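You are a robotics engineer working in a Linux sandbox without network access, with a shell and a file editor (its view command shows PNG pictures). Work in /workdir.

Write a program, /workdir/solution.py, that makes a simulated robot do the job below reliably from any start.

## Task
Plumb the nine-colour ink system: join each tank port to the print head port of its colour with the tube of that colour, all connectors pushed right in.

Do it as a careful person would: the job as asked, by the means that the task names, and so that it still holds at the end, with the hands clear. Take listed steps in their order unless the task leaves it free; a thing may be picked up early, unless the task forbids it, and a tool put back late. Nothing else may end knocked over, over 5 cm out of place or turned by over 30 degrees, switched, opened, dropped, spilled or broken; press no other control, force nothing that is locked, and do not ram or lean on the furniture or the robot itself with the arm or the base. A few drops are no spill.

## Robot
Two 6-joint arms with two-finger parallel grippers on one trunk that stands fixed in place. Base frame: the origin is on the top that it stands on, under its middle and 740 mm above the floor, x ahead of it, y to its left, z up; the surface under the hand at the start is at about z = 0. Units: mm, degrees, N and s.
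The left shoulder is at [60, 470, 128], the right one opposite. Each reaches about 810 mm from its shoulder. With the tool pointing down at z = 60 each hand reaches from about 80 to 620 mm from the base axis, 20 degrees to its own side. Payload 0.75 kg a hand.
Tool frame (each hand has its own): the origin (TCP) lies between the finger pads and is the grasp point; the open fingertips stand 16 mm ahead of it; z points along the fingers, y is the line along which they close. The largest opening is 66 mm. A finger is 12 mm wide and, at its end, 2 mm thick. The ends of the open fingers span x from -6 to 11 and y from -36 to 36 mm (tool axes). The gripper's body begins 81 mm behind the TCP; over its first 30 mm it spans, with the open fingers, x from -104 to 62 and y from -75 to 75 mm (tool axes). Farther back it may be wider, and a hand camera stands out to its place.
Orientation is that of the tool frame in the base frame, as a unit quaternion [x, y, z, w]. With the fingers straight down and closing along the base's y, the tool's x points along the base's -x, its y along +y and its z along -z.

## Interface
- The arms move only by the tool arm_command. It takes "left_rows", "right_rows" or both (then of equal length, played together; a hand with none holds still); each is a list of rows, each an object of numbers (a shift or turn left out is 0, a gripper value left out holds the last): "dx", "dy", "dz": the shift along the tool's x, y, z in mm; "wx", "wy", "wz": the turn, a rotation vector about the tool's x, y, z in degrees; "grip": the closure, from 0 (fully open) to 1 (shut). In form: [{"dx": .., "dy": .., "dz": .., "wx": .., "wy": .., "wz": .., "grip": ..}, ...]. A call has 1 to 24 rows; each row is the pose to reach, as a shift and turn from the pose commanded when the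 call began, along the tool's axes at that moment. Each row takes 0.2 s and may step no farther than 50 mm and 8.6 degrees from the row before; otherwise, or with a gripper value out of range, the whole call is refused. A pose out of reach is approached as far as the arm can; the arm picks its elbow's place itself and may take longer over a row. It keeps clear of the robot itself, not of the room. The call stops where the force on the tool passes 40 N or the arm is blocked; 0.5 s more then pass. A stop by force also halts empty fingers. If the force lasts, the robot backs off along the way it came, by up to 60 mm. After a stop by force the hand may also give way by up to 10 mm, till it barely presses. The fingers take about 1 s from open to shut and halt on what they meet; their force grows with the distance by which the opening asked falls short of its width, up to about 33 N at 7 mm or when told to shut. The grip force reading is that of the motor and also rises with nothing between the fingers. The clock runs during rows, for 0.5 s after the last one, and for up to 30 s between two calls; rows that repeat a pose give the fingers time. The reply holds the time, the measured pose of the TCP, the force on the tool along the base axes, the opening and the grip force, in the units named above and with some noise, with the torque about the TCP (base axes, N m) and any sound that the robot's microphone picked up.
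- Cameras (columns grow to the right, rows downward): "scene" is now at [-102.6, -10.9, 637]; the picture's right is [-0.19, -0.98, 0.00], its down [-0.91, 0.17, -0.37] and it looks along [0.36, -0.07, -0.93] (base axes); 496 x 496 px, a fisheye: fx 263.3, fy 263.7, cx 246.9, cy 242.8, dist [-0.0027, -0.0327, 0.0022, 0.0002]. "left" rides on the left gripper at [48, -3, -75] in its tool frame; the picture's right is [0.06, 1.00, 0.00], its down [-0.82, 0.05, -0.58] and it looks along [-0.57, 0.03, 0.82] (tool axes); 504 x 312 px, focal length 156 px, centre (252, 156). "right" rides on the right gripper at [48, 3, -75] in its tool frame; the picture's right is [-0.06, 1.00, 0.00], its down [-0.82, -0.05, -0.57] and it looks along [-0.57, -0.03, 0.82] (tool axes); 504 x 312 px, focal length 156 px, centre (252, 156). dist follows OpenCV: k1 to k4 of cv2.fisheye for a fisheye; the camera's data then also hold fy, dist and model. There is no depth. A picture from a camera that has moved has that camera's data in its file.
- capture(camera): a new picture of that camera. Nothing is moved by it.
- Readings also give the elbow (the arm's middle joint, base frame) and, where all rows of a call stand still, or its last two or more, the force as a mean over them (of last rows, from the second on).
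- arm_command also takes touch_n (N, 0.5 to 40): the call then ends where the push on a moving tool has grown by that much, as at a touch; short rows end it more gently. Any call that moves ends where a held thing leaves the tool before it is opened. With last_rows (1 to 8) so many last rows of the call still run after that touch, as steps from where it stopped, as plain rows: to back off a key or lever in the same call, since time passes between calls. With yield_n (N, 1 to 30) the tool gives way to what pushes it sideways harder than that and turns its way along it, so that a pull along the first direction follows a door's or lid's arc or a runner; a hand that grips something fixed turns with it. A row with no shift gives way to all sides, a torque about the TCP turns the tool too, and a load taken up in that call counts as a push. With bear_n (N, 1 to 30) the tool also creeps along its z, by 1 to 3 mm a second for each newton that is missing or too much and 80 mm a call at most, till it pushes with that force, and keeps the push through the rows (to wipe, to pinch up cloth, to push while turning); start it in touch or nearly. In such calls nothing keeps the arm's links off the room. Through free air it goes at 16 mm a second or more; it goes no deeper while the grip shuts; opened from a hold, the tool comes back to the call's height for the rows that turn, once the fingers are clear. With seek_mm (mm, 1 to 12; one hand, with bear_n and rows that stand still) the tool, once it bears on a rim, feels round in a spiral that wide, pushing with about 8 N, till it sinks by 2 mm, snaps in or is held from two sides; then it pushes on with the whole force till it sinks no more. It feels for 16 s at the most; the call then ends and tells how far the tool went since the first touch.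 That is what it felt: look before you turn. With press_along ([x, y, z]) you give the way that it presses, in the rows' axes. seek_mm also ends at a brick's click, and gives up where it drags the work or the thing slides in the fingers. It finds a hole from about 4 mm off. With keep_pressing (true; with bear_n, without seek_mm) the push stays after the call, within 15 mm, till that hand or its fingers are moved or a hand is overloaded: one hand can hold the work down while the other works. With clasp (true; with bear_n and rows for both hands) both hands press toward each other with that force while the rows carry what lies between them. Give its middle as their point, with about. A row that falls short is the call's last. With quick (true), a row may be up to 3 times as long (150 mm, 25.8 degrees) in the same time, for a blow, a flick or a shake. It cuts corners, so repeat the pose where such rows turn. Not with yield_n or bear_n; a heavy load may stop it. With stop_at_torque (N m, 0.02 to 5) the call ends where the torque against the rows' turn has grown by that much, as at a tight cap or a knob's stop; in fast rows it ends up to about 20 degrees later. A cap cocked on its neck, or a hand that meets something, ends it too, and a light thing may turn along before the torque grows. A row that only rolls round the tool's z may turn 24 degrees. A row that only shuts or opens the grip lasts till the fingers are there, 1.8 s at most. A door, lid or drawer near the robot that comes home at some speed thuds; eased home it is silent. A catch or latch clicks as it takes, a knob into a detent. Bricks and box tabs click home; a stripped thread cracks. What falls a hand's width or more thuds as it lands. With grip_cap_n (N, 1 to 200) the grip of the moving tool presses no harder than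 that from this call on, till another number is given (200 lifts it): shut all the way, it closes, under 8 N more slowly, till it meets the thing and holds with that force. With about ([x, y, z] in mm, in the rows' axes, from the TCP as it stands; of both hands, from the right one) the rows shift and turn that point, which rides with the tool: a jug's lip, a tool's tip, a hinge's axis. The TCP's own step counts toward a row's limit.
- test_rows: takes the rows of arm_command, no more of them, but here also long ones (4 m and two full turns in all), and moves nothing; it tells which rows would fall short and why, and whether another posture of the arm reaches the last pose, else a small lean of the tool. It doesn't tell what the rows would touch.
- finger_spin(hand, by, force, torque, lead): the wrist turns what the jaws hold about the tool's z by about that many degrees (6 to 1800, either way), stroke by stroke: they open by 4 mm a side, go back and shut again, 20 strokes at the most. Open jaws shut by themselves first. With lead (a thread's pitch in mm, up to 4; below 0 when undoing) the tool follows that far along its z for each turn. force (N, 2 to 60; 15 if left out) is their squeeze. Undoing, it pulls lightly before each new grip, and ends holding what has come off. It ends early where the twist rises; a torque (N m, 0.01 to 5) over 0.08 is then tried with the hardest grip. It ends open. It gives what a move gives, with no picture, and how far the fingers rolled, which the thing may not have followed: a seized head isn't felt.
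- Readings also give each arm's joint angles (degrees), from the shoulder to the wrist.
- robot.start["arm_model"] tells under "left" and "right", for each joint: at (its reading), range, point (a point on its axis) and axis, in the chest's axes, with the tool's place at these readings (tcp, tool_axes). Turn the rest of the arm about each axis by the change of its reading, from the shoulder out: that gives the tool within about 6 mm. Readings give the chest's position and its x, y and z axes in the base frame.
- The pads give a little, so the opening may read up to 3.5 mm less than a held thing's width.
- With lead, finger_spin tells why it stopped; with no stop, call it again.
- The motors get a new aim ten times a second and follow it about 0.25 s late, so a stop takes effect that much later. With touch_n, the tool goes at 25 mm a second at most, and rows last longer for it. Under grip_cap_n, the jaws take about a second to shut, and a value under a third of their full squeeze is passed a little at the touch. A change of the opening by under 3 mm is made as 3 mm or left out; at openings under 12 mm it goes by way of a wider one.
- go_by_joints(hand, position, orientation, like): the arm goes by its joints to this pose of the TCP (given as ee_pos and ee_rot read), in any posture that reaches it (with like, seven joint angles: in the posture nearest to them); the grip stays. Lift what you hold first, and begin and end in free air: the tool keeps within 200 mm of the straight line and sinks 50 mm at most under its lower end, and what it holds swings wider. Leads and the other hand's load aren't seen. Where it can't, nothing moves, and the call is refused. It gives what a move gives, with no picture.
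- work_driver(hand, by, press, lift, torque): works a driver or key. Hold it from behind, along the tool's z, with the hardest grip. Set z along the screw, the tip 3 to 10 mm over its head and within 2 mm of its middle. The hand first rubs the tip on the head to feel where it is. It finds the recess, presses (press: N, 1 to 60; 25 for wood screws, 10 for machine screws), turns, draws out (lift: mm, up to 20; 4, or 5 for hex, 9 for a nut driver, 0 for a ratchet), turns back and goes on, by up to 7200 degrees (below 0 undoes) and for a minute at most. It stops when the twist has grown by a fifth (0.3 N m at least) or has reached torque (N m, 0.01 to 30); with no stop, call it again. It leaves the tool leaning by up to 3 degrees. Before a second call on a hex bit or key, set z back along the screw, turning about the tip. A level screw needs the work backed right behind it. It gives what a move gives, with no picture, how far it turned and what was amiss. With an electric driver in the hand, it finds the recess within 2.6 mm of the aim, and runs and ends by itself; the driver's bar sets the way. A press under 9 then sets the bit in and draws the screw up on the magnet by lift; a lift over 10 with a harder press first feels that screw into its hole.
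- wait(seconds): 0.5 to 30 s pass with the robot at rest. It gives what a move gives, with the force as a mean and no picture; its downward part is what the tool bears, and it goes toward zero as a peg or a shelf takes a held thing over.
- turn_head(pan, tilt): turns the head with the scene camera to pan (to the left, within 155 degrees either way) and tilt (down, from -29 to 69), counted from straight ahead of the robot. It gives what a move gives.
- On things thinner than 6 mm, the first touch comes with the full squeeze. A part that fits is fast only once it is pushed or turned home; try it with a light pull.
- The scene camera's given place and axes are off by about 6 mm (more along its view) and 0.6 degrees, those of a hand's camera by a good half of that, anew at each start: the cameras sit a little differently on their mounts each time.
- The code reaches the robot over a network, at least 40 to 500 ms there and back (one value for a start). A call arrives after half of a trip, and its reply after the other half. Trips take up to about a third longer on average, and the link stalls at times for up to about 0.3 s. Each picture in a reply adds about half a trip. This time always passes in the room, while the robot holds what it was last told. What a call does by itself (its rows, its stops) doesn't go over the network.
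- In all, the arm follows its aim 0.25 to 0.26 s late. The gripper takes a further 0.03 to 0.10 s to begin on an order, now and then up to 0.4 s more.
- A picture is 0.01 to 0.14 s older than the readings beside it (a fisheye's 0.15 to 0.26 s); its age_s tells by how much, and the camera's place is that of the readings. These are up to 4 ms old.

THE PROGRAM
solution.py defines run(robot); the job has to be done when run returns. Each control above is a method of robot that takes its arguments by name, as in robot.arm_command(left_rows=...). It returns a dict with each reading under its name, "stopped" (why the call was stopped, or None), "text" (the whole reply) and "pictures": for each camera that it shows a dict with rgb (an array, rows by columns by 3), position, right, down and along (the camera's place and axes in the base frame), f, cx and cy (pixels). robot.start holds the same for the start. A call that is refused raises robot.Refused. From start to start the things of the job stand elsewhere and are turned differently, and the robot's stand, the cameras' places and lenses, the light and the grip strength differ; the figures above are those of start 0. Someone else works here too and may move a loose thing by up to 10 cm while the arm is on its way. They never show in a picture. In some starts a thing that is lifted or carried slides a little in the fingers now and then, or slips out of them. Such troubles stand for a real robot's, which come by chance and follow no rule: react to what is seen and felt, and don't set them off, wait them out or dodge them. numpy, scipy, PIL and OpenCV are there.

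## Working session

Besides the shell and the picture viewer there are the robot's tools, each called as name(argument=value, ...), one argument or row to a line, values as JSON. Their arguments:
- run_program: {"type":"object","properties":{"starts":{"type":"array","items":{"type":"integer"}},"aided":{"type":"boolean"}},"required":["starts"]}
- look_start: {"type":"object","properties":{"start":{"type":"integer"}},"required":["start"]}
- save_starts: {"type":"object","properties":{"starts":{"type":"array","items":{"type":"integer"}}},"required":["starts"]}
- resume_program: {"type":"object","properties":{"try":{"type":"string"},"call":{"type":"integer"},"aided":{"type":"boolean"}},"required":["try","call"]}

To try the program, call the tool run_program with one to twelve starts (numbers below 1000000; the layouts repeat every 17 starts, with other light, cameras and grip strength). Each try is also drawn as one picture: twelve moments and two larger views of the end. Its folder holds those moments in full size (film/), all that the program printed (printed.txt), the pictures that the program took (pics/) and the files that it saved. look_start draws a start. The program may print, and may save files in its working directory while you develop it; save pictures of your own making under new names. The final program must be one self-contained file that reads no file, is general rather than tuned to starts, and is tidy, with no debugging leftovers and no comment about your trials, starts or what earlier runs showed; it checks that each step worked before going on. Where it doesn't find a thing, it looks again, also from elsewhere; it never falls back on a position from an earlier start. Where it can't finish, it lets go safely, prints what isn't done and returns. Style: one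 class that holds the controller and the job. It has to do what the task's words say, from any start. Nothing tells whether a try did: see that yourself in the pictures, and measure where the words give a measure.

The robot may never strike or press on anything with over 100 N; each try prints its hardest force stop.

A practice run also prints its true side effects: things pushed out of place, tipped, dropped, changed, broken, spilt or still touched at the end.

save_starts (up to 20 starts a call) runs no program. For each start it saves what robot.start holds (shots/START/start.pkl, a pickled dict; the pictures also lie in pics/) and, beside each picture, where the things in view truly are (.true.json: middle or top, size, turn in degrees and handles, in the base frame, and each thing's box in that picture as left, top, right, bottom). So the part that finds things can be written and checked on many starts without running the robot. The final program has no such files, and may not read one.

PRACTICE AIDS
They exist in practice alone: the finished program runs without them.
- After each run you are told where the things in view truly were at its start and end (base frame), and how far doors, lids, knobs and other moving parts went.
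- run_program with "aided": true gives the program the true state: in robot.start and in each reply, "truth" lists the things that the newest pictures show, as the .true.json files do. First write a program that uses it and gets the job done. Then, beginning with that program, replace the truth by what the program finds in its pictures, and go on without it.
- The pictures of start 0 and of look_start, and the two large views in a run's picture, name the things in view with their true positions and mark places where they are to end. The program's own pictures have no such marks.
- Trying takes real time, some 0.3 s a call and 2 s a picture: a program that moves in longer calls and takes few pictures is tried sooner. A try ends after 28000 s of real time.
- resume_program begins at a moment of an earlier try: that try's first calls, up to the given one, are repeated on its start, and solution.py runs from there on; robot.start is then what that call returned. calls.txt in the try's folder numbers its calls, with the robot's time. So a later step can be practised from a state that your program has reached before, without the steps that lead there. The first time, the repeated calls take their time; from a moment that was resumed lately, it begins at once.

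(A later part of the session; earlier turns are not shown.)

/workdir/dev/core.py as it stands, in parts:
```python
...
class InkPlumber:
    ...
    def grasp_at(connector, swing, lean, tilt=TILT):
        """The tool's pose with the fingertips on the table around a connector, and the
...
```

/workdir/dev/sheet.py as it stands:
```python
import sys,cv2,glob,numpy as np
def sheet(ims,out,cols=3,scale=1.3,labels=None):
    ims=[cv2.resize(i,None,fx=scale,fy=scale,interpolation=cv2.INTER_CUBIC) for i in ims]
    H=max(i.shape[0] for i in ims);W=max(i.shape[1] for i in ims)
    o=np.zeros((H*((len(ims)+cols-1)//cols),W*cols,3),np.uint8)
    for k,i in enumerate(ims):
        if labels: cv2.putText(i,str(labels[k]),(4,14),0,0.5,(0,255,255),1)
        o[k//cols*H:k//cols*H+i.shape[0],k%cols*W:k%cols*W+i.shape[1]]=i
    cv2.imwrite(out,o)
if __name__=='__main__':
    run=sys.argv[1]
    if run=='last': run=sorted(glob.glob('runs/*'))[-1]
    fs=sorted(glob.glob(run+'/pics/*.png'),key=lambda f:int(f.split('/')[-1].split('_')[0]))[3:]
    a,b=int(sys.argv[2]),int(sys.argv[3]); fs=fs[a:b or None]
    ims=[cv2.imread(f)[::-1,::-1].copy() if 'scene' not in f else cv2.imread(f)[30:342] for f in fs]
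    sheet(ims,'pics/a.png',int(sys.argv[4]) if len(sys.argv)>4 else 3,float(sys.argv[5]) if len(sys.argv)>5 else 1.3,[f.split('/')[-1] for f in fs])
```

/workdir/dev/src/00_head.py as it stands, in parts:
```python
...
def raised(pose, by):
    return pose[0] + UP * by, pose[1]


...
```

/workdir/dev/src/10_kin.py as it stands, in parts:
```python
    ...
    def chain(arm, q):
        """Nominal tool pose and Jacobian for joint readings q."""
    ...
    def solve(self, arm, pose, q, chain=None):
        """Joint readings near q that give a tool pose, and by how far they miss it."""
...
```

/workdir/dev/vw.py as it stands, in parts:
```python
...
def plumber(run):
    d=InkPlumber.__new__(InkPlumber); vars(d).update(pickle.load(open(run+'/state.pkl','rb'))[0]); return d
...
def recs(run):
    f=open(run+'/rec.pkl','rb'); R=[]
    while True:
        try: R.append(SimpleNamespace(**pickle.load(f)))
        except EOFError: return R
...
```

```bash
cd /workdir && cat dev/src/30_panel.py dev/src/40_find.py
```

```text
    # ---------------------------------------------------------------- panels and calibration

    def look(self, arm=None):
        """A new picture from an arm's camera, or from the head."""
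        name = arm.name if arm else 'scene'
        picture = self.robot.capture(camera=name)['pictures'][name]
        given = (np.array(picture['position']),
                 np.array([picture['right'], picture['down'], picture['along']]).T)
        if arm:
            axes = given[1] @ arm.given_mount[1].T
            arm.q = self.solve(arm, (given[0] - axes @ arm.given_mount[0], axes), arm.q, self.chain)[0]
        return SimpleNamespace(
            image=picture['rgb'].astype(np.float32), arm=arm, q=arm and arm.q, width=arm and arm.width,
            pose=self.camera(arm, arm.q) if arm else given, fisheye=picture.get('dist'),
            focus=np.array([picture['f'], picture.get('fy', picture['f'])], np.float32),
            centre=np.array([picture['cx'], picture['cy']], np.float32))

    def find_panels(self, view):
        """Finds both rows of coloured ports in an overview, and the order of their colours."""
        xs, ys = np.arange(150, 750, 2.), np.arange(-550, 700, 2.)
        x, y = np.meshgrid(xs, ys, indexing='ij')
        level = lambda z: sample(view.image, project(view, np.dstack([x, y, 0 * x + z])))
        balance = TABLE / np.median(level(0)[:150, 175:500].reshape(-1, 3), 0)
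        like = lambda image, colour, spread: np.exp(
            -((chroma(image) - chroma(np.array(colour))) ** 2).sum(-1) / spread ** 2)
        floor, foot, ports, roof = (level(z) * balance for z in (0, 19, 43, 66))
        floor, roof = np.roll(floor, 4, 0), np.roll(roof, -5, 0)
        shade = np.clip(1.5 * (1 - roof.mean(-1) / (foot.mean(-1) + .05)), 0, 1)
        frame = like(foot, (1, 1, 1), .05) + like(floor, TABLE, .03) + shade * like(roof, (1, 1, 1), .08)
        pale = np.log(cv2.blur(ports, (1, 9)).min(-1) + .05)
        ports = cv2.blur(ports, (7, 9))
        tone = ports.mean(-1) / (cv2.blur(foot, (5, 3)).mean(-1) + .02)
        inks = np.dstack([like(ports, RGB[0], .1) * np.exp(-((tone - .25) / .25) ** 2),
                          like(ports, RGB[1], .035) * np.exp(-((tone - .8) / .3) ** 2),
                          *(like(ports, colour, .15) for colour in RGB[2:])]).astype(np.float32)
        unclaimed, panels = np.ones(x.shape), []
        inner = lambda image, by: image[40 + by[0]:by[0] - 40, 90 + by[1]:by[1] - 90]
        for name, pitch in (('tank', 38), ('print head', 30)):
            found = []
            for yaw in range(-24, 25, 2):
                steps = np.outer(4.5 - np.arange(19) / 2, yawed(yaw)[:2, 1]) * pitch / 2
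                steps = np.rint(steps).astype(int)
                score = np.max([inner(inks, step) for step in steps[1::2]], 0).sum(-1)
                for before, step, after in zip(steps[::2], steps[1::2], steps[2::2]):
                    gaps = np.minimum(inner(pale, before), inner(pale, after)) - inner(pale, step)
                    score = score + inner(frame, step) / 2 + 2 * np.clip(gaps, -.3, .3)
                score *= inner(unclaimed, (0, 0))
                i, j = np.unravel_index(score.argmax(), score.shape)
                found.append((score[i, j], xs[i + 40], ys[j + 90], yaw))
            score, *place, yaw = max(found)
            unclaimed[np.hypot(x - place[0], y - place[1]) < 250] = 0
            spots = np.array([[[0, (4 - i) * pitch + u, 43 + v] for u in (-5, 0, 5) for v in (-6, 0, 6)]
                              for i in range(9)]) @ yawed(yaw).T + [*place, 0]
            seen = sample(view.image, project(view, spots)).mean(1) * balance
            tones = np.log(seen.mean(1) / seen.mean())[:, None] - np.log(RGB.mean(1) / RGB.mean())
            cost = ((chroma(seen)[:, None] - chroma(RGB)) ** 2).sum(-1) + .01 * tones ** 2
            panels.append(SimpleNamespace(name=name, pitch=pitch, guess=np.array([*place, yaw]),
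                                          score=score, order=linear_sum_assignment(cost)[1].tolist()))
        return panels

    @staticmethod
    def panel_pose(arm, errors=None):
        """Middle of the foot of the arm's panel; its x points into the ports."""
        x, y, yaw = arm.panel.guess + (arm.errors if errors is None else errors)[17:20]
        return np.array([x, y, 0]), yawed(yaw)

    def port(self, arm, ink):
        place, axes = self.panel_pose(arm)
        across = (4 - arm.panel.order.index(ink)) * arm.panel.pitch
        return place + axes @ [0, across, PORT_HEIGHT], axes

    def camera_at_panel(self, arm, q, errors=None):
        (place, axes), (origin, frame) = self.camera(arm, q, errors), self.panel_pose(arm, errors)
        return frame.T @ (place - origin), frame.T @ axes

    @staticmethod
    def patch_edges(panel):
        """Points on the edges of the colour patches, their normals and the contrast there."""
        edges = []
        for i, ink in enumerate(panel.order):
            y, contrast = (4 - i) * panel.pitch, np.log(1.05 / (RGB[ink] + .05))
            for side in (-1, 1):
                edges += [((0, y + 13 * side, z), (0, side, 0), contrast) for z in np.linspace(30, 61, 6)]
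                edges += [((0, y + u, 45.6 + 18.6 * side), (0, 0, side), contrast)
                          for u in np.linspace(-9.5, 9.5, 4)]
        return np.array(edges, np.float32).transpose(1, 0, 2)

    def fit_panel(self, view, spread):
        """Camera pose in the panel's frame from the patch edges, searched within spread."""
        place, axes = start = self.camera_at_panel(view.arm, view.q)
        pivot = place + 100 * axes[:, 2]
        points, normals, contrast = self.patch_edges(view.arm.panel)
        size = np.array(view.image.shape[1::-1])
        inside = lambda pixels, margin: (np.abs(pixels - size / 2) < size / 2 + margin).all(-1)
        keep = (inside(project(view, points, start), 40) & ((points - place) @ axes[:, 2] > 30)
                & (np.linalg.norm(points - place, axis=1) < 330))
        points, normals, contrast = points[keep], normals[keep], contrast[keep]
        if len(points) < 20:
            return None

        def shifted(change):
            spin = Rotation.from_rotvec(np.radians(change[..., 3:])).as_matrix()
            return spin @ (place - pivot) + pivot + change[..., :3], spin @ axes

        def mismatch(outer, inner):
            return 4 * ((outer - inner - contrast) ** 2).sum(-1) / (contrast ** 2).sum(-1)

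        logs = np.log(cv2.GaussianBlur(view.image, (0, 0), .7) + 6)
        change, scatter = np.zeros(6), np.diag(spread ** 2)
        for depth in (5, 5, 4, 4, 3, 3, 2.5, 2, 2, 1.5, 1.5):
            trials = self.random.multivariate_normal(change, scatter, 600)
            places, frames = shifted(trials)
            poses = places[:, None].astype(np.float32), frames.astype(np.float32)
            outer, inner = (sample(logs, project(view, points + offset * normals, poses))
                            for offset in (min(depth, 2), -depth))
            score = np.exp(-mismatch(outer, inner)).sum(1) - ((trials / spread) ** 2).sum(1) / 2
            best = trials[np.argsort(-score)[:30]]
            change, scatter = best.mean(0), np.cov(best.T) * 1.4 + .03 * np.eye(6)
        across = np.linspace(-2, 2, 17)[:, None]
        for _ in range(4):
            pose = shifted(change)
            cuts = sample(view.image, project(view, points[:, None] + across * normals[:, None], pose))
            inner, outer = cuts[:, :3].mean(1), cuts[:, -3:].mean(1)
            rise = (outer - inner) / (((outer - inner) ** 2).sum(-1, keepdims=True) + 1e-6)
            offset = 2.125 - ((cuts - inner[:, None]) * rise[:, None]).sum((1, 2)) / 4
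            pixels = project(view, points, pose)
            good = ((mismatch(np.log(outer + 6), np.log(inner + 6)) < 1.3) & (np.abs(offset) < 1.3)
                    & inside(pixels, -4))
            if good.sum() < 12:
                return None
            seen = project(view, points + offset[:, None] * normals, pose)[good]
            along = (project(view, points + np.cross(normals, [1, 0, 0]), pose) - pixels)[good]
            normal = along[:, ::-1] * [1, -1] / np.linalg.norm(along, axis=1, keepdims=True)
            gaps = lambda trial: ((project(view, points[good], shifted(trial)) - seen) * normal).sum(1)
            gap = gaps(change)
            slopes = np.array([gaps(change + nudge) - gap for nudge in .01 * np.eye(6)]) / .01
            weighted = slopes / (1 + (gap / .5) ** 2) / .4 ** 2
            information = weighted @ slopes.T
            change = change - np.linalg.solve(information + np.diag(spread ** -2),
                                              weighted @ gap + change / spread ** 2)
        doubt = np.linalg.inv(information + 1e-4 * np.eye(6)) + np.diag([.3] * 3 + [.1] * 3) ** 2
        return SimpleNamespace(q=view.q, pose=shifted(change), pivot=pivot + change[:3], change=change,
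                               weight=np.linalg.cholesky(np.linalg.inv(doubt)).T, support=good.sum())

    def sight_panel(self, view, spread, tries=1):
        """Adds a view of the panel to the arm's calibration, and tells whether it was seen."""
        arm = view.arm
        fits = [self.fit_panel(view, np.repeat(spread, 3).astype(float)) for _ in range(tries)]
        fit = max(filter(None, fits), key=lambda fit: fit.support, default=None)
        if fit is None or fit.support < 25:
            return False
        arm.sightings.append(fit)

        def misfit(errors):
            terms = [errors / ARM_SPREAD]
            for seen in arm.sightings:
                place, axes = self.camera_at_panel(arm, seen.q, errors)
                spin = axes @ seen.pose[1].T
                shift = place + spin @ (seen.pivot - seen.pose[0]) - seen.pivot
                term = seen.weight @ np.r_[shift, np.degrees(turn_of(spin))]
                terms.append(term / (1 + term @ term / 100) ** .25)
            return np.concatenate(terms)

        arm.errors = least_squares(misfit, arm.errors, x_scale=ARM_SPREAD, method='lm', max_nfev=90).x
        view.pose = self.camera(arm, view.q)
        return True

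    def fit_fingertips(self, arm, views):
        """Corrects the camera's place on the hand by the outline of the open fingertips."""
        bright = np.sort([view.image.mean(-1) for view in views], 0)[-2]
        bright = np.log(cv2.GaussianBlur(bright, (0, 0), .8) + 10)
        points, normals = [], []
        for start, end in zip(FINGERTIP, FINGERTIP[1:]):
            normal = (end - start)[::-1] * [1, -1] / np.linalg.norm(end - start)
            for side in (-1, 1):
                points += [[*((start + (end - start) * t) * [1, side]), 16] for t in np.linspace(.1, .9, 8)]
                normals += [[*(normal * [1, side]), 0]] * 8
        place, axes = arm.mount
        for span in (9, 4, 1.5, .6):
            steps = np.linspace(-span, span, 15)
            places = place + np.stack(np.meshgrid(steps, steps, steps), -1).reshape(-1, 1, 3)
            depth = max(.7, span / 4) * np.array(normals)
            outer, inner = (sample(bright, project(views[0], points + side * depth, (places, axes)))
                            for side in (1, -1))
            place = places[(outer - inner).sum((1, 2)).argmax(), 0]
        arm.mount = place, axes

    def calibrate(self, arm):
        """Learns the arm's errors from views of its panel in different postures."""
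        side, views = arm.side, []
        self.anchor(arm, (self.tool(arm)[0], posture(0, 0)))
        arm.neutral = arm.q
        for back, across, height, yaw, tilt, lean in (
                (170, -40, 130, 0, 22, 0), (110, -70, 90, 0, 20, 0), (90, 0, 80, 0, 20, 20),
                (100, -20, 80, -35, 20, 10), (90, -30, 80, 40, 20, 0), (110, -50, 75, 80, 20, 10),
                (130, 40, 110, 0, 5, 10)):
            origin, frame = self.panel_pose(arm)
            self.move(arm, (origin + frame @ [-back, -side * across, height],
                            frame @ posture(side * yaw, tilt, -side * lean)), grip=66)
            views.append(self.look(arm))
            self.sight_panel(views[-1], *(((3, 1.5), 1) if arm.sightings else ((10, 3.5), 4)))
        self.fit_fingertips(arm, views)
        arm.sightings = arm.sightings[:-1]
        self.sight_panel(views[-1], (3, 1.5))

    # ---------------------------------------------------------------- finding connectors

    def search(self, score, spread, rounds=7):
        """The change near zero that scores best, found by ever narrower random trials."""
        change, scatter = np.zeros(len(spread)), np.diag(np.square(spread))
        for _ in range(rounds):
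            trials = self.random.multivariate_normal(change, scatter, 500)
            best = trials[np.argsort(-score(trials))[:30]]
            change, scatter = best.mean(0), np.cov(best.T) * 1.5 + 1e-4 * np.diag(np.square(spread))
        return change

    def clear_of_fingers(self, view):
        """Mask of the pixels of a hand's picture that look past its fingers."""
        rows, columns = np.indices(view.image.shape[:2])
        place, axes = view.arm.mount
        rays = np.dstack([(np.dstack([columns, rows]) - view.centre) / view.focus, rows * 0 + 1]) @ axes.T
        x, y, _ = np.moveaxis(place + rays * (16 - place[2]) / np.maximum(rays[..., 2:], .01), 2, 0)
        beside = np.abs(y) - view.width / 2
        clear = (x > 11.5 - .32 * beside) | (beside < -1.5)
        clear[[0, -1]] = clear[:, [0, -1]] = False
        return clear

    def classify(self, view):
        """How much each pixel looks like each ink, and last like a white connector pin."""
        clear = self.clear_of_fingers(view)
        pixels = project(view, grid(np.arange(100, 460, 4.), np.arange(-280, 520, 4.), [0])[:, None].reshape(90, -1, 3))
        seen = sample(view.image, pixels)[sample(clear.astype(np.float32), pixels)[..., 0] > .9]
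        seen = seen[seen.mean(1) > .5 * np.percentile(seen.mean(1), 80)]
        image = view.image / np.median(seen, 0)
        tint = chroma(image + .03)
        u, v = tint[..., 0] - tint[..., 2], (tint[..., 1] - 1 / 3) * 1.55
        hue, strength = np.degrees(np.arctan2(v, u)), np.hypot(u, v)
        near = lambda centre, spread: np.exp(-(((hue - centre + 180) % 360 - 180) / spread) ** 2)
        light = image.mean(-1)
        tone = light / (cv2.medianBlur(np.clip(light * 120, 1, 255).astype(np.uint8), 41) / 120)
        warm = ramp(u, .02, .05) * ramp(strength, .16, .11) * ramp(np.abs(v), .05, .025)
        return (clear[..., None] * np.dstack([
            ramp(tone, .6, .45) * ramp(strength, .2, .14), warm * ramp(tone, .4, .55),
            near(186, 22) * ramp(strength, .05, .15), near(143, 22) * ramp(strength, .05, .14),
            near(-29, 12) * ramp(strength, .18, .3),
            near(-36, 16) * ramp(strength, .05, .11) * ramp(strength, .36, .28),
            near(13, 13) * ramp(strength, .1, .2), near(-9, 11) * ramp(strength, .12, .22),
            near(84, 30) * ramp(strength, .05, .13), warm * ramp(tone, 1.05, 1.3)])).astype(np.float32)

    def find_connector(self, view, classes, ink, around, radius):
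        """The likeliest loose connector of an ink within radius of a spot on the table."""
        arm = view.arm
        parts = ((grid(np.linspace(-16, 5, 6), [-4.5, 0, 4.5]), 1, 0),
                 (grid(np.linspace(-16, 5, 6), [-9.5, 9.5]), -.6, 0),
                 (grid([9.5, 12.5], [-5, 5]), -.3, 0), (grid([-20.5, -23.5], [-5.5, 5.5]), -.3, 0),
                 (grid([-22, -28, -34, -40], [0]), .3, 0), (grid([9.5, 12.5, 15.5], [0]), .3, 1))
        points = np.concatenate([part[0] for part in parts]) @ [1, 1j]
        weights = np.concatenate([np.tile(np.eye(2)[layer] * weight / len(spots), (len(spots), 1))
                                  for spots, weight, layer in parts])
        maps = cv2.GaussianBlur(classes[..., [ink, -1]], (0, 0), .6)

        def score(poses):
            spots = (poses[:, :2] @ [1, 1j])[:, None] + np.exp(1j * np.radians(poses[:, 2:])) * points
            spots = np.dstack([spots.real, spots.imag, np.full(spots.shape, RADIUS)])
            return (sample(maps, project(view, spots)) * weights).sum((1, 2))

        steps = np.arange(-radius, radius + 1, 2.)
        spots = (grid(steps, steps, [0]) + [*around[:2], RADIUS]).reshape(len(steps), -1, 3)
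        seen = sample(maps, project(view, spots))[..., 0]
        blobs = cv2.GaussianBlur(seen, (0, 0), 2.2) - .7 * cv2.GaussianBlur(seen, (0, 0), 6)
        blobs *= self.may_lie_at(arm, ink, spots) & (blobs == cv2.dilate(blobs, np.ones((9, 9))))
        found = []
        for peak in np.argsort(-blobs, None)[:5]:
            if blobs.flat[peak] > .05:
                poses = grid([-4, 0, 4], [-4, 0, 4], np.arange(-180, 180, 8)).astype(float)
                ahead = np.exp(1j * np.radians(poses[:, 2])) * 5.5
                poses[:, :2] += spots.reshape(-1, 3)[peak, :2] + np.c_[ahead.real, ahead.imag]
                pose = poses[score(poses).argmax()]
                pose = pose + self.search(lambda trials: score(pose + trials), [2, 2, 6], 4)
                axis, sight = yawed(pose[2])[:, 0], np.r_[pose[:2], RADIUS] - view.pose[0]
                hidden = 4.2 * max(0, axis @ sight / -sight[2])
                found.append(SimpleNamespace(score=score(pose[None])[0], place=np.r_[pose[:2], RADIUS] - hidden * axis,
                                             yaw=(pose[2] + 180) % 360 - 180))
        return max(found, key=lambda connector: connector.score, default=None)

    def may_lie_at(self, arm, ink, spots):
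        """Whether spots are on the arm's part of the open table."""
        x, y = spots[..., 0], spots[..., 1]
        free = (x > 40) & (x < 560) & (y > (100 if arm.side > 0 else -360)) & (y < (660 if arm.side > 0 else 140))
        free &= np.hypot(x - arm.points[0][0], y - arm.points[0][1]) > 55
        for server in self.arms:
            origin, frame = self.panel_pose(server)
            local = (spots - origin) @ frame
            free &= (local[..., 0] < -5) | (np.abs(local[..., 1]) > 4.5 * server.panel.pitch + 25)
        return free

    def look_down(self, arm, spot, height=200):
        """Takes a picture from above a spot, or as near to it as the arm gets."""
        home = np.array([280, 100 + 300 * arm.side, height])
        for share in np.linspace(0, 1, 11):
            pose = (1 - share) * np.r_[spot[:2], height] + share * home, posture(0, 0)
            if self.reaches(arm, pose):
                break
        self.travel(arm, pose, grip=OPENING)
        view = self.look(arm)
        return view, self.classify(view)

    def survey(self, arm):
        """Notes where the connectors on the arm's side lie."""
        for x in (400, 270, 140):
            spot = np.array([x, 100 + 290 * arm.side])
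            view, classes = self.look_down(arm, spot)
            for ink in range(9):
                seen = self.find_connector(view, classes, ink, spot, 220)
                if seen and (ink not in arm.known or seen.score > arm.known[ink].score):
                    arm.known[ink] = seen

    def locate(self, arm, ink):
        """Looks for a connector where it was seen last, and then all over the arm's side."""
        spots = [arm.known[ink].place] if ink in arm.known else []
        spots += [(x, 100 + across * arm.side) for across in (320, 150, 450) for x in (400, 270, 140)]
        best = None
        for spot in spots:
            seen = self.find_connector(*self.look_down(arm, spot), ink, spot, 200)
            if seen and (best is None or seen.score > best.score):
                best = arm.known[ink] = seen
            if best and best.score > .6:
                return best
        if best is None:
            raise Setback('its connector is not to be seen')
        return best
```

```bash
cd /workdir && cat dev/src/50_grasp.py dev/src/60_plug.py dev/src/70_job.py dev/dbg.py dev/build.py dev/e7.py dev/full.py dev/g.sh
```

```text
    # ---------------------------------------------------------------- grasping

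    def hits_panel(self, pose):
        """Whether the hand would touch a panel, or what stands behind its face."""
        corners = np.r_[grid([-104, -20, 62], [-75, 0, 75], [-81, -111]),
                        grid([-12, 12], [-1, 1], [-45]) * [1, 38, 1], grid([-1, 10], [-15, 15], [16])]
        for server, height in zip(self.arms, (135, 85)):
            origin, frame = self.panel_pose(server)
            x, y, z = ((corners @ pose[1].T + pose[0] - origin) @ frame).T
            if ((np.abs(y) < 4.5 * server.panel.pitch + 25)
                    & ((x > -3) & (z < 72) | (x > 8) & (z < height + 6))).any():
                return True
        return False

    @staticmethod
    def grasp_at(connector, swing, lean, tilt=TILT):
        """The tool's pose with the fingertips on the table around a connector, and the
        pose that the connector then takes in the tool's frame."""
        axes = posture(connector.yaw + swing, tilt, lean)
        lie = posture(0, tilt).T
        depth = (RADIUS - 7.5 * abs(np.sin(np.radians(lean)))) / np.cos(np.radians(lean))
        middle = [9.2, 0, 16] + lie @ [9.5 if abs(swing) < 90 else 0, 0, depth]
        body = connector.place + yawed(connector.yaw) @ [-5, 0, 0]
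        return (body - axes @ (middle + lie @ [-5 if abs(swing) < 90 else 5, 0, 0]), axes), (middle, lie)

    def plan_grasp(self, arm, connector, swings, leans, tilts=(TILT,)):
        options = sorted(grid(swings, leans, tilts).tolist(),
                         key=lambda option: abs(option[0]) + abs(option[1]) + abs(option[2] - TILT))
        for option in options:
            pose = self.grasp_at(connector, *option)[0]
            if not self.hits_panel(pose) and self.reaches(arm, pose) and self.reaches(arm, raised(pose, 40)):
                return option
        return None

    def fetch(self, arm, ink):
        """Takes up the arm's end of a tube so that it can be plugged in."""
        connector = self.locate(arm, ink)
        option = self.plan_grasp(arm, connector, [0, -8, 8, -16, 16, -24, 24], range(-24, 25, 6))
        if option is None:
            raise Setback('no grasp')
        self.travel(arm, raised(self.grasp_at(connector, *option)[0], 40), grip=OPENING)
        view = self.look(arm)
        connector = self.find_connector(view, self.classify(view), ink, connector.place, 30)
        if connector is None or connector.score < .45:
            raise Setback('the connector is not where it was')
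        arm.known[ink] = connector
        option = self.plan_grasp(arm, connector, [0, -8, 8, -16, 16, -24, 24], range(-24, 25, 6))
        if option is None:
            raise Setback('no grasp')
        pose, grasp = self.grasp_at(connector, *option)
        self.move(arm, raised(pose, 32), raised(pose, 22))
        arm.trim = raised(pose, 22)[0] - self.tool(arm)[0]
        table = np.median(arm.table[-5:]) if arm.table else 1
        self.glide(arm, raised(pose, table + 9))
        for below in (2.5, 5, 7.5):
            self.move(arm, raised(pose, table - below))
            height = self.tool(arm)[0][2] - pose[0][2]
            if height > table - below + 1.3:
                break
        self.relax(arm)
        self.set_grip(arm, 0)
        arm.table.append(height)
        arm.held = SimpleNamespace(ink=ink, grasp=grasp, change=np.zeros(5), origin=raised(pose, height))
        self.note('closed', self.tool(arm)[0] - pose[0], 'table %.1f' % height, arm.width, arm.squeeze)
        if not (10 < arm.width < 14 and arm.squeeze > 12):
            raise Setback('the fingers missed the connector')
        self.move(arm, raised(pose, 78))
        self.measure_held(self.look(arm))

    def let_go(self, arm):
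        """Puts down whatever the hand holds where it came from, and lifts the hand."""
        if arm.held and arm.width > 3:
            if self.tool(arm)[0][2] > arm.held.origin[0][2] + 10:
                self.travel(arm, raised(arm.held.origin, 20), raised(arm.held.origin, 2))
        arm.held = None
        self.set_grip(arm, OPENING)
        pose = self.tool(arm)
        self.move(arm, raised(pose, max(0, 95 - pose[0][2])))

    # ---------------------------------------------------------------- plugging in

    @staticmethod
    def held_points(held, points, change=None):
        """Points of the held connector in the tool's frame. A change is its shift along,
        across and up, and the degrees by which its pin points up and to the left."""
        change = (held.change if change is None else change)[..., None, :]
        along, across, up = np.moveaxis(np.asarray(points, float) + [4.5, 0, 0], -1, 0)
        pitch, yaw = np.radians(change[..., 3]), np.radians(change[..., 4])
        local = np.stack([along * np.cos(pitch) - up * np.sin(pitch) - 4.5, across + along * yaw,
                          along * np.sin(pitch) + up * np.cos(pitch)], -1) + change[..., :3]
        return held.grasp[0] + local @ held.grasp[1].T

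    def measure_held(self, view):
        """Finds how the connector sits in the fingers from its pin and the outline of its rear."""
        arm, held = view.arm, view.arm.held
        tool = self.true_chain(arm, view.q)
        camera = tool[1].T @ (view.pose[0] - tool[0]), tool[1].T @ view.pose[1]
        logs = np.log(cv2.GaussianBlur(view.image, (0, 0), .6) + 6)
        lacking = np.log(1.1 / RGB[held.ink])
        white = logs @ (lacking / lacking.sum()).astype(np.float32)
        pin = np.r_[grid([0], [-1.2, 0, 1.2], [0]), grid([0], [-1.2, 1.2], [-2.6, 2.6]),
                    grid([0], [-3.8, 3.8], [0])] + [12.3, 0, 4.3]
        angles = np.radians(np.r_[np.linspace(-60, -10, 5), np.linspace(190, 240, 5)])
        rim = np.c_[0 * angles, np.cos(angles), np.sin(angles)]
        at = lambda image, points, changes: sample(
            image, project(view, self.held_points(held, points, changes), camera))

        def evidence(changes):
            levels = at(white, pin, changes)[..., 0]
            inner, outer = (at(logs, rim * radius - [14.3, 0, 0], changes) for radius in (5.2, 7.3))
            edge = np.linalg.norm(outer - inner, axis=-1)
            return levels[:, :3].mean(1) - levels[:, 3:].mean(1), np.sqrt(edge).mean(1)

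        spread = np.array([2.5, .5, .5, 1.5, 1.5])

        def score(changes):
            blob, edge = evidence(changes)
            return 30 * np.log(np.maximum(blob, 0) + .1) + 30 * np.log(edge) - 2 * np.log1p((changes / spread) ** 2 / 3).sum(1)

        held.change = self.search(score, spread * [1, 1.5, 2, 2, 1], 9)
        held.evidence = [value[0] for value in evidence(held.change[None])]

    def measure_port(self, view, ink):
        """The true middle of a port, where the picture shows its dark hole in a light ring."""
        place, axes = self.port(view.arm, ink)
        angles = np.linspace(0, 2 * np.pi, 20, endpoint=False)
        circle = np.c_[0 * angles, np.cos(angles), np.sin(angles)]
        logs = np.log(cv2.GaussianBlur(view.image.mean(-1), (0, 0), .6) + 10)

        def score(shifts):
            middles = np.c_[0 * shifts[:, 0], shifts][:, None]
            ring, hole = (sample(logs, project(view, place + (middles + circle * radius) @ axes.T))[..., 0]
                          for radius in (3.5, 2.1))
            return np.tanh(ring - hole).mean(1)

        shifts = grid(*[np.arange(-4, 4.1, .4)] * 2)
        shift = shifts[score(shifts).argmax()]
        shift = shift + self.search(lambda trials: score(shift + trials), [.3, .3], 3)
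        self.hole = shift, score(shift[None])[0]
        return place + axes @ [0, *shift], axes

    def tip_at(self, arm, port):
        """Where the held pin's tip is in a port's frame."""
        place, axes = self.tool(arm)
        return (place + axes @ self.held_points(arm.held, [[TIP, 0, 0]])[0] - port[0]) @ port[1]

    def pose_for(self, arm, port, lean, tip):
        """The tool's pose that puts the pin's tip at a place in a port's frame."""
        axes = port[1] @ posture(0, np.clip(TILT - arm.held.change[3], 15, 34), lean)
        return port[0] + port[1] @ tip - axes @ self.held_points(arm.held, [[TIP, 0, 0]])[0], axes

    def plug(self, arm, ink):
        """Lines the held connector up with its port and pushes it home."""
        port = self.port(arm, ink)
        for lean in -arm.side * np.arange(0, 46, 5):
            if self.reaches(arm, self.pose_for(arm, port, lean, [25, 0, 5])):
                break
        at = lambda depth, side=0, up=0: self.pose_for(arm, port, lean, [depth, side, up])
        self.travel(arm, at(-32, up=25), at(-32), at(-23))
        arm.trim = at(-23)[0] - self.tool(arm)[0]
        for side, up in ((0, 0), (0, 0), (0, .9), (0, -.9), (.9, 0), (-.9, 0)):
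            self.glide(arm, at(-13))
            if arm.width < 9:
                raise Setback('the connector has slipped out of the fingers')
            view = self.look(arm)
            self.sight_panel(view, (1.5, .7))
            self.measure_held(view)
            port = self.measure_port(view, ink)
            self.glide(arm, at(-6, side, up))
            for depth in (-2.5, -1.3):
                miss = self.glide(arm, at(depth, side, up))
                self.note('before', self.tip_at(arm, port))
                if np.linalg.norm((miss @ port[1])[1:]) < .6:
                    break
            self.move(arm, at(2, side, up))
            first, free = self.tip_at(arm, port), arm.force
            self.push(arm, at(*first + [1, 0, 0]), 6 * port[1][:, 0])
            tip = self.tip_at(arm, port)
            self.note('tap', first, tip, free, arm.force - free)
            if tip[0] > 3.2 or tip[0] - first[0] > 1.6:
                across = tip[1:]
                for force in (10, 14, 18, 22, 26):
                    reply = self.push(arm, at(tip[0] + 1, *across), force * port[1][:, 0])
                    tip = self.tip_at(arm, port)
                    self.note('push', force, tip, arm.force - free, np.degrees(turn_of(self.tool(arm)[1] @ at(0)[1].T)), 'snap' in reply['text'])
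                    if 'snap' in reply['text']:
                        break
                else:
                    self.look(arm)
                    self.relax(arm)
                    self.move(arm, at(-23))
                    raise Setback('the connector did not snap in')
                self.relax(arm)
                self.set_grip(arm, OPENING)
                self.look(arm)
                self.move(arm, at(tip[0] - 8, tip[1] + 25 * np.tan(np.radians(-lean)), 25), at(-10, 60 * np.tan(np.radians(-lean)), 60), hold=0)
                arm.held = None
                arm.plugged.add(ink)
                return
            self.look(arm)
            self.relax(arm)
            self.move(arm, at(-23))
        raise Setback('the pin does not enter its port')

    def note(self, *words):
        pass

    # ---------------------------------------------------------------- the job

    def prepare(self):
        self.robot.turn_head(pan=15, tilt=50)
        self.robot.wait(seconds=.5)
        self.left.panel, self.right.panel = self.find_panels(self.look())
        for arm in self.arms:
            self.calibrate(arm)
            self.survey(arm)

    def order_of_work(self):
        """Tubes nearest to the panels first; of each, first the end that disturbs the other least."""
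        place = lambda arm, ink: arm.known[ink].place if ink in arm.known else self.port(arm, ink)[0]
        work = []
        for ink in sorted(range(9), key=lambda ink: -sum(place(arm, ink)[0] for arm in self.arms)):
            span = lambda arms: np.linalg.norm(self.port(arms[0], ink)[0] - place(arms[1], ink))
            arms = min((self.arms, self.arms[::-1]), key=lambda arms: abs(span(arms) - 530))
            work += [(arm, ink) for arm in arms]
        return work

    def connect(self, arm, ink):
        for _ in range(1):
            try:
                self.fetch(arm, ink)
                self.plug(arm, ink)
                break
            except Setback as setback:
                self.note('SETBACK', setback)
                self.let_go(arm)
        self.travel(arm, (np.array([280, 100 + 330 * arm.side, 200]), posture(0, 0)))

    def do_job(self):
        self.prepare()
        for arm, ink in self.order_of_work():
            self.connect(arm, ink)
        self.look()


def run(robot):
    InkPlumber(robot).do_job()
import pickle, time, traceback, copy
np.set_printoptions(precision=1, suppress=True, linewidth=220)
def say(*a): print(*a, file=open('notes.txt', 'a'))
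class Spy:
    def __init__(s, robot):
        s.r = robot; s.start = robot.start; s.Refused = robot.Refused; s.n = 0; s.last = robot.start; s.truth = robot.start.get('truth')
    def __getattr__(s, name):
        def f(**kw):
            t = time.time(); r = getattr(s.r, name)(**kw); s.n += 1
            if 'clock' in r: s.last = r
            if r.get('truth'): s.truth = r['truth']
            o = {k: (len(v) if 'rows' in k else v) for k, v in kw.items()}
            extra = ' | '.join(l for l in r['text'].split('\n') if not l.startswith(('clock', 'left_', 'right_', 'stops so far', 'chest', 'head pan', 'truth', 'left joints', 'right joints'))) if name != 'capture' else ''
            say('#%d' % s.n, name, o, 't', r.get('clock'), 'real %.1f' % (time.time()-t), extra[:400])
            if extra and name == 'arm_command' and extra != 'heard: snap': say('>', s.n, 'TEXT', extra[:300])
            return r
        return f
class Dev(InkPlumber):
    def __init__(s, robot, path=None):
        s.kept = []; s.stage = ''; s.ink = None
        if path: s.robot = Spy(robot); s.restore('/workdir/runs/'+path)
        else: super().__init__(Spy(robot))
    def command(s, arm, aims, grip=None, **kw):
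        q0 = arm.q; r = super().command(arm, aims, grip, **kw)
        rec = dict(n=s.robot.n, arm=arm.name, q0=q0, q=arm.q, aim=s.solve(arm, aims[-1], arm.q, s.chain)[0], rows=len(aims), t=r['clock'], stopped=r['stopped'], w=arm.width, stage=s.stage,
                   W=np.r_[r[arm.name+'_wrist_force'], r[arm.name+'_torque']], known=arm.anchored)
        pickle.dump(rec, open('rec.pkl', 'ab')); return r
    def note(s, *a): say('>', s.robot.n, *a)
    def move(s, arm, *poses, **kw):
        r = super().move(arm, *poses, **kw)
        p, R = s.tool(arm)
        say('   ', arm.name, 'at', p, 'err', p-poses[-1][0], np.degrees(turn_of(R@poses[-1][1].T)), 'F', arm.force, 'w', arm.width, 'way', arm.way.astype(int), 'trim', arm.trim)
        return r
    def look(s, arm=None):
        v = super().look(arm)
        import sys
        a = arm and copy.deepcopy(SimpleNamespace(**{k: x for k, x in vars(arm).items() if k != 'sightings'}))
        s.kept.append(dict(vars(v), arm=a, image=cv2.imencode('.png', v.image.astype(np.uint8))[1], n=s.robot.n, tool=arm and s.tool(arm), truth=s.robot.truth, by=sys._getframe(1).f_code.co_name, ink=s.ink, stage=s.stage))
        return v
    def sight_panel(s, view, *a, **k):
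        ok = super().sight_panel(view, *a, **k)
        if ok: f = view.arm.sightings[-1]; say('    sight', f.support, f.change, view.arm.errors)
        else: s.note('sight failed')
        return ok
    def find_connector(s, view, classes, ink, around, radius, *a, **k):
        c = super().find_connector(view, classes, ink, around, radius, *a, **k)
        s.kept[-1].setdefault('found', []).append((ink, copy.deepcopy(c), around, radius))
        if s.stage: s.note('found', radius, c and ('%.2f' % c.score, c.place[:2], int(c.yaw)))
        return c
    def plan_grasp(s, *a, **k):
        o = super().plan_grasp(*a, **k)
        if o is None or o[:2] != [0, 0]: s.note('grasp', o)
        return o
    def measure_held(s, view, *a, **k):
        r = super().measure_held(view, *a, **k); h = view.arm.held
        s.kept[-1]['held'] = copy.deepcopy(h); s.kept[-1]['pose'] = view.pose
        s.note('held', h.change, np.round(100*np.array(h.evidence)).astype(int)); return r
    def measure_port(s, view, ink):
        r = super().measure_port(view, ink); s.kept[-1]['port'] = r; s.note('hole', r[0]-s.port(view.arm, ink)[0], '%.2f' % s.hole[1]); return r
    def connect(s, arm, ink, *a, **k):
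        s.dump(); s.ink = ink; s.stage = 'c'; s.note('=====', arm.name, NAMES[ink], 't', s.robot.last['clock'])
        r = super().connect(arm, ink, *a, **k); s.save(); return r
    def state(s): return {k: v for k, v in vars(s).items() if k not in ('robot', 'kept')}
    def dump(s, name=None):
        pickle.dump((s.state(), s.robot.n), open('state%s.pkl' % (s.robot.n if name is None else name), 'wb'))
    def restore(s, path):
        st, n = pickle.load(open(path, 'rb')); vars(s).update(st); s.robot.n = n
        for a in s.arms:
            if not hasattr(a, 'plan'): a.plan = a.q; a.aim = s.chain(a, a.aim)[:2]; a.trim = np.zeros(3); a.anchored = False
    def save(s): pickle.dump(s.kept, open('views.pkl', 'wb'))
    def finish(s): s.save(); s.dump('')
def guarded(d, f):
    try: f(d)
    except Exception: traceback.print_exc(); say(traceback.format_exc())
    d.finish()
import sys,glob
src=''.join(open(f).read() for f in sorted(glob.glob('/workdir/dev/src/*.py')))
open('/workdir/dev/core.py','w').write(src)
if len(sys.argv)>1:
    if sys.argv[1]=='final': open('/workdir/solution.py','w').write(src)
    else: open('/workdir/solution.py','w').write(src+'\n\n'+open('/workdir/dev/dbg.py').read()+'\n\n'+open(sys.argv[1]).read())
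def job(d):
    d.prepare()
    for arm, ink in d.order_of_work()[:6]: d.connect(arm, ink)
    d.look()
def run(robot): guarded(Dev(robot), job)
def run(robot): guarded(Dev(robot), Dev.do_job)
for r in /workdir/runs/$1; do echo "## $r"; grep -v -E "^(#|    (left|right|sight))|TEXT stops so far: [0-9]+, the hardest at [0-9]+ N$" $r/notes.txt | sed 's/TEXT stops so far.*stopped in/STOP/; s/(the readings are.*//; s/the force on the tool passed its limit//' | cut -c1-200 | sed 's/^> //; s/  */ /g; s/\[ /[/g' ; done
```

```bash
cd /workdir && ls runs | tail -8 && ls runs/019_start0 && cat dev/vw.py dev/hv.py && nproc && free -g
```

```text
016_start3
017_start0
017_start1
017_start3
018_start0
019_start0
019_start1
019_start3
calls.txt
film
film.png
notes.txt
pics
printed.txt
rec.pkl
solution.py
state.pkl
state103.pkl
state111.pkl
state158.pkl
state193.pkl
state45.pkl
state72.pkl
views.pkl
import sys,pickle,glob; sys.path.insert(0,'/workdir/dev')
from core import *
from sheet import sheet
np.set_printoptions(precision=1,suppress=True,linewidth=220)
def rundirs(g): return sorted(glob.glob('/workdir/runs/'+g))
def views(run):
    V=[SimpleNamespace(**v) for v in pickle.load(open(run+'/views.pkl','rb'))]
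    for v in V: v.image=(cv2.imdecode(v.image,1) if v.image.ndim<3 else v.image).astype(np.float32)
    return V
def plumber(run):
    d=InkPlumber.__new__(InkPlumber); vars(d).update(pickle.load(open(run+'/state.pkl','rb'))[0]); return d
def ortho(v,x0,x1,y0,y1,z=7,s=1):
    X,Y=np.meshgrid(np.arange(x1,x0,-1/s),np.arange(y1,y0,-1/s),indexing='ij')
    return sample(v.image,project(v,np.dstack([X,Y,X*0+z])))
def bgr(i): return np.clip(i,0,255).astype(np.uint8)[...,::-1].copy()
def up(v): return bgr(v.image[::-1,::-1] if v.arm else v.image[60:372])

def recs(run):
    f=open(run+'/rec.pkl','rb'); R=[]
    while True:
        try: R.append(SimpleNamespace(**pickle.load(f)))
        except EOFError: return R
def bare(s=0):
    return InkPlumber(SimpleNamespace(start=pickle.load(open('/workdir/shots/%d/start.pkl'%s,'rb'))))
from vw import *
# hv.py glob a b cols scale : zoomed fingertips with the held model drawn
ims=[];L=[]
a,b=int(sys.argv[2]),int(sys.argv[3]); S=float(sys.argv[5]); only=sys.argv[6] if len(sys.argv)>6 else ''
for run in rundirs(sys.argv[1]):
  d=plumber(run)
  for v in views(run):
    if not(v.arm and a<=v.n<=b and v.by!='look_down' and v.stage): continue
    if only=='m' and not hasattr(v,'held'): continue
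    x0,x1,y0,y1=217,287,108,200
    im=v.image[y0:y1,x0:x1]; im=255*(im/np.percentile(im,99.8)).clip(0,1)**.7
    im=cv2.resize(bgr(im),None,fx=S,fy=S,interpolation=cv2.INTER_CUBIC)
    def dot(P,c):
        for p in project(v,P): cv2.circle(im,tuple(np.rint(((p-[x0,y0]+.5)*S-.5)*4).astype(int)),4,c,-1,cv2.LINE_AA,2)
    an=np.linspace(0,2*np.pi,12,endpoint=False); c=np.c_[0*an,np.cos(an),np.sin(an)]
    if hasattr(v,'held'):
        p,R=d.true_chain(v.arm,v.q)[:2]
        dot(p+d.held_points(v.held,np.r_[c*6.7-[15,0,0],[[12.3,0,4.3]]])@R.T,(0,0,255)); dot(p+d.held_points(v.held,[[18,0,0]])@R.T,(255,0,255))
    if hasattr(v,'port'): dot(v.port[0]+(c*3.5)@v.port[1].T,(0,255,255))
    ims.append(im[::-1,::-1].copy()); L.append('%s:%d'%(run.split('start')[1],v.n))
sheet(ims,'/workdir/pics/a.png',int(sys.argv[4]),1,L)
2
               total        used        free      shared  buff/cache   available
Mem:               3           0           3           0           0           3
Swap:              0           0           0
```

```bash
cd /workdir && sed -n '/^#104/,/^#112/p' runs/019_start0/notes.txt | cut -c1-260
```

```text
#104 arm_command {'right_rows': 8} t 175.0 real 1.5 
    right at [437.3 -83.2 201.6] err [0.9 0.2 1.6] [ 0.1 -0.2  0.1] F [2.6 2.  2.2] w 24.6 way [-1  1 -1  1  1 -1] trim [0. 0. 0.]
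#105 capture {'camera': 'right'} t None real 1.5 
> 105 found 200 ('1.48', array([436.3, -82.8]), -91)
> 105 grasp [0, 6, 22]
#106 arm_command {'right_rows': 17} t 180.1 real 3.8 
    right at [430.5 -81.   81.4] err [-4.7 -5.2 22.4] [-1.3  1.   0.1] F [-0.6 -0.3  1.3] w 24.6 way [ 1  1 -1  1 -1  1] trim [0. 0. 0.]
#107 capture {'camera': 'right'} t None real 0.9 
> 107 found 30 ('1.50', array([435.8, -83.4]), -91)
> 107 grasp [0, 6, 22]
#108 arm_command {'right_rows': 4} t 182.2 real 1.6 
    right at [428.6 -85.7  80.5] err [-6.1 -9.4 39.6] [-3.   2.1  1. ] F [-0.5 -1.5  0.9] w 24.6 way [ 1  1 -1 -1  1 -1] trim [0. 0. 0.]
> 108 SETBACK a pose is out of reach
#109 arm_command {'right_rows': 1} t 183.2 real 1.1 
#110 arm_command {'right_rows': 3} t 184.7 real 1.2 
    right at [426.5 -83.9  79.9] err [ -2.    1.7 -15.1] [ 0.3  0.1 -0. ] F [0.3 0.5 0.6] w 24.6 way [ 1  1 -1  1  1  1] trim [  6.1   9.4 -39.6]
#111 arm_command {'right_rows': 17} t 189.0 real 5.4 
    right at [ 280.3 -229.7  201. ] err [0.3 0.3 1. ] [ 0.1 -0.  -0.1] F [4.1 5.9 1.1] w 24.6 way [-1 -1  1  1  1 -1] trim [0. 0. 0.]
> 111 ===== left red t 189.0
#112 arm_command {'left_rows': 7} t 191.2 real 1.6 
```

View /workdir/start0/pics/000_scene.png

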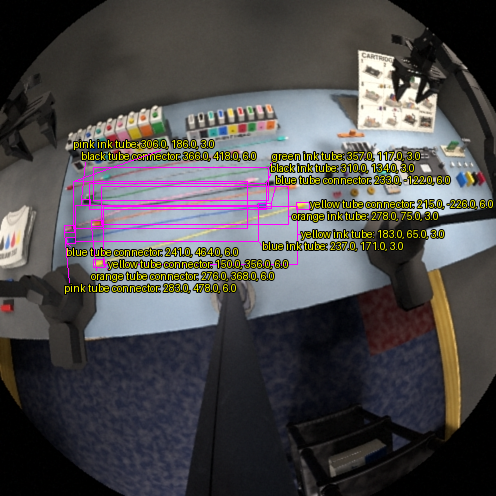

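```bash
cd /workdir && cat > dev/t12.py <<'E'
from vw import *
R=recs('/workdir/runs/019_start0'); d=plumber('/workdir/runs/019_start0')
print(np.degrees(d.right.limits))
for r in R:
    if 100<=r.n<=111: print(r.n,r.arm,np.degrees(r.q),np.degrees(r.aim),np.degrees(r.aim-r.q),r.W)
E
cd dev && python3 t12.py; grep -n -E "^(10[4-9]|110)" ../runs/019_start0/calls.txt | cut -c1-300; cat ../runs/019_start0/printed.txt | head -30
```

```text
[[-175. -104.    2. -175. -105. -175.]
 [ 175.   70.  178.  175.  126.  175.]]
100 right [ 47.6  37.   78.6 -29.6  70.3 146.9] [ 47.4  36.7  78.7 -29.9  70.3 147.3] [-0.1 -0.3  0.1 -0.3 -0.   0.3] [ 0.9  1.6  3.  -0.1  0.1 -0.1]
101 right [ 47.5  37.1  78.6 -29.6  70.2 147.3] [ 47.4  36.7  78.7 -29.9  70.3 147.2] [-0.1 -0.3  0.1 -0.3  0.  -0.1] [-0.2  0.5  2.9  0.   0.   0. ]
102 right [ 47.5  31.8  73.2 -28.1  79.5 142.1] [ 47.4  29.2  72.6 -28.   79.6 141.8] [-0.1 -2.6 -0.6  0.1  0.  -0.3] [ 0.2 -0.9 -3.8  0.1 -0.1  0.1]
103 right [ 47.8  -6.6 102.4   0.6  86.   49.2] [ 47.7  -8.4 102.7   0.8  85.9  48.7] [-0.1 -1.9  0.3  0.3 -0.1 -0.5] [ 4.5  3.5  1.7  0.1 -0.1 -0. ]
104 right [ 45.8  46.9  20.8   0.6 114.   47. ] [ 45.7  45.9  21.5   0.8 113.5  47.1] [-0.1 -1.   0.7  0.2 -0.5  0. ] [ 2.6  2.   2.2 -0.1  0.1 -0. ]
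106 right [ 52.9  60.7  21.1 -18.1 115.6 141.6] [ 53.   59.6  21.2 -18.  115.3 141.7] [ 0.1 -1.   0.2  0.1 -0.3  0.1] [-0.6 -0.3  1.3 -0.1  0.1 -0. ]
108 right [ 52.9  60.7  21.6 -18.7 116.7 140.1] [ 53.   59.6  21.2 -18.9 116.8 140.1] [ 0.1 -1.1 -0.4 -0.2  0.1 -0.1] [-0.5 -1.5  0.9  0.   0.  -0. ]
109 right [ 53.   60.7  21.6 -18.7 116.7 140.2] [ 53.   59.6  21.2 -18.9 116.8 140.1] [ 0.  -1.1 -0.3 -0.2  0.  -0.1] [-0.3 -0.7  0.7  0.   0.1 -0. ]
110 right [ 53.1  60.3  22.4 -18.3 116.2 140.6] [ 53.2  59.6  21.2 -18.2 116.7 140.4] [ 0.  -0.7 -1.1  0.1  0.5 -0.2] [ 0.3  0.5  0.6 -0.   0.   0. ]
111 right [ 47.5  -6.5 102.4   0.8  85.9  48.9] [ 47.4  -8.4 102.7   0.8  85.9  48.7] [-0.1 -1.9  0.3  0.   0.1 -0.1] [ 4.1  5.9  1.1  0.1 -0.1 -0. ]
104:104 175.0 s arm_command
105:105 175.5 s capture
106:106 180.1 s arm_command
107:107 180.3 s capture
108:108 182.2 s arm_command
109:109 183.2 s arm_command
110:110 184.7 s arm_command
```

```bash
cd /workdir && cat > dev/t12.py <<'E'
from vw import *
d=plumber('/workdir/runs/019_start0'); a=d.right
print(a.points, a.axes, np.degrees(a.zero), a.home[0])
for e in range(0,60,4):
    q=np.radians([0,0,e,0,0,0.]); p,R,J=d.chain(a,q); print(e, np.linalg.norm(p-R[:,2]*np.linalg.norm(a.home[0]-a.points[4])-a.points[1]).round(1),end=' | ')
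c=SimpleNamespace(place=np.array([436.3,-82.8,6.5]),yaw=-91)
for lean in (0,6,12,18):
  pose=d.grasp_at(c,0,lean)[0]
  for h in (0,20,40):
    q,m=d.solve(a,raised(pose,h),a.neutral); print(lean,h,np.degrees(q),m)
E
cd dev && python3 t12.py
```

```text
[[  60.2 -470.    79.8]
 [  60.2 -470.   127.8]
 [  17.4 -470.   430.7]
 [ 207.1 -469.8  494.1]
 [ 301.9 -469.7  525.9]
 [ 301.1 -469.8  421.1]] [[ 0.   0.   1. ]
 [-0.   1.   0. ]
 [-0.   1.   0. ]
 [ 0.9  0.   0.3]
 [-0.   1.  -0. ]
 [-0.  -0.  -1. ]] [  0.1 -19.3  90.8  -0.  109.    0.1] [ 300.4 -469.9  326.1]
0 603.0 | 4 604.7 | 8 605.7 | 12 605.9 | 16 605.4 | 20 604.1 | 24 602.2 | 28 599.4 | 32 596.0 | 36 591.8 | 40 586.9 | 44 581.3 | 48 575.0 | 52 568.0 | 56 560.3 | 0 0 [ 51.3  70.   11.8 -13.7 115.9 139.8] 18.555857426165133
0 20 [ 51.3  70.    2.  -14.7 124.4 137.4] 3.6231139464698776
0 40 [ 51.3  70.    4.2 -14.5 123.2 137.8] 8.659153279091871
6 0 [ 52.9  60.   34.  -16.9 102.2 145.5] 0.006001622692588641
6 20 [ 52.9  59.5  31.2 -17.1 105.4 144.5] 3.57962766831525e-05
6 40 [ 52.9  59.7  26.9 -17.5 109.2 143.2] 0.00018033069246992347
12 0 [ 54.6  55.3  43.7 -21.   95.  150.5] 0.0019725109058613553
12 20 [ 54.6  54.4  41.7 -21.1  97.7 149.4] 0.0017130495608710756
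12 40 [ 54.6  53.7  39.1 -21.2 100.7 148.2] 0.002212234911621186
18 0 [ 56.3  52.1  50.8 -25.6  89.4 155.8] 0.0036684408576828998
18 20 [ 56.3  50.9  49.3 -25.5  91.9 154.6] 0.0020092100814535527
18 40 [ 56.3  49.9  47.3 -25.6  94.5 153.3] 0.001235871319062751
```

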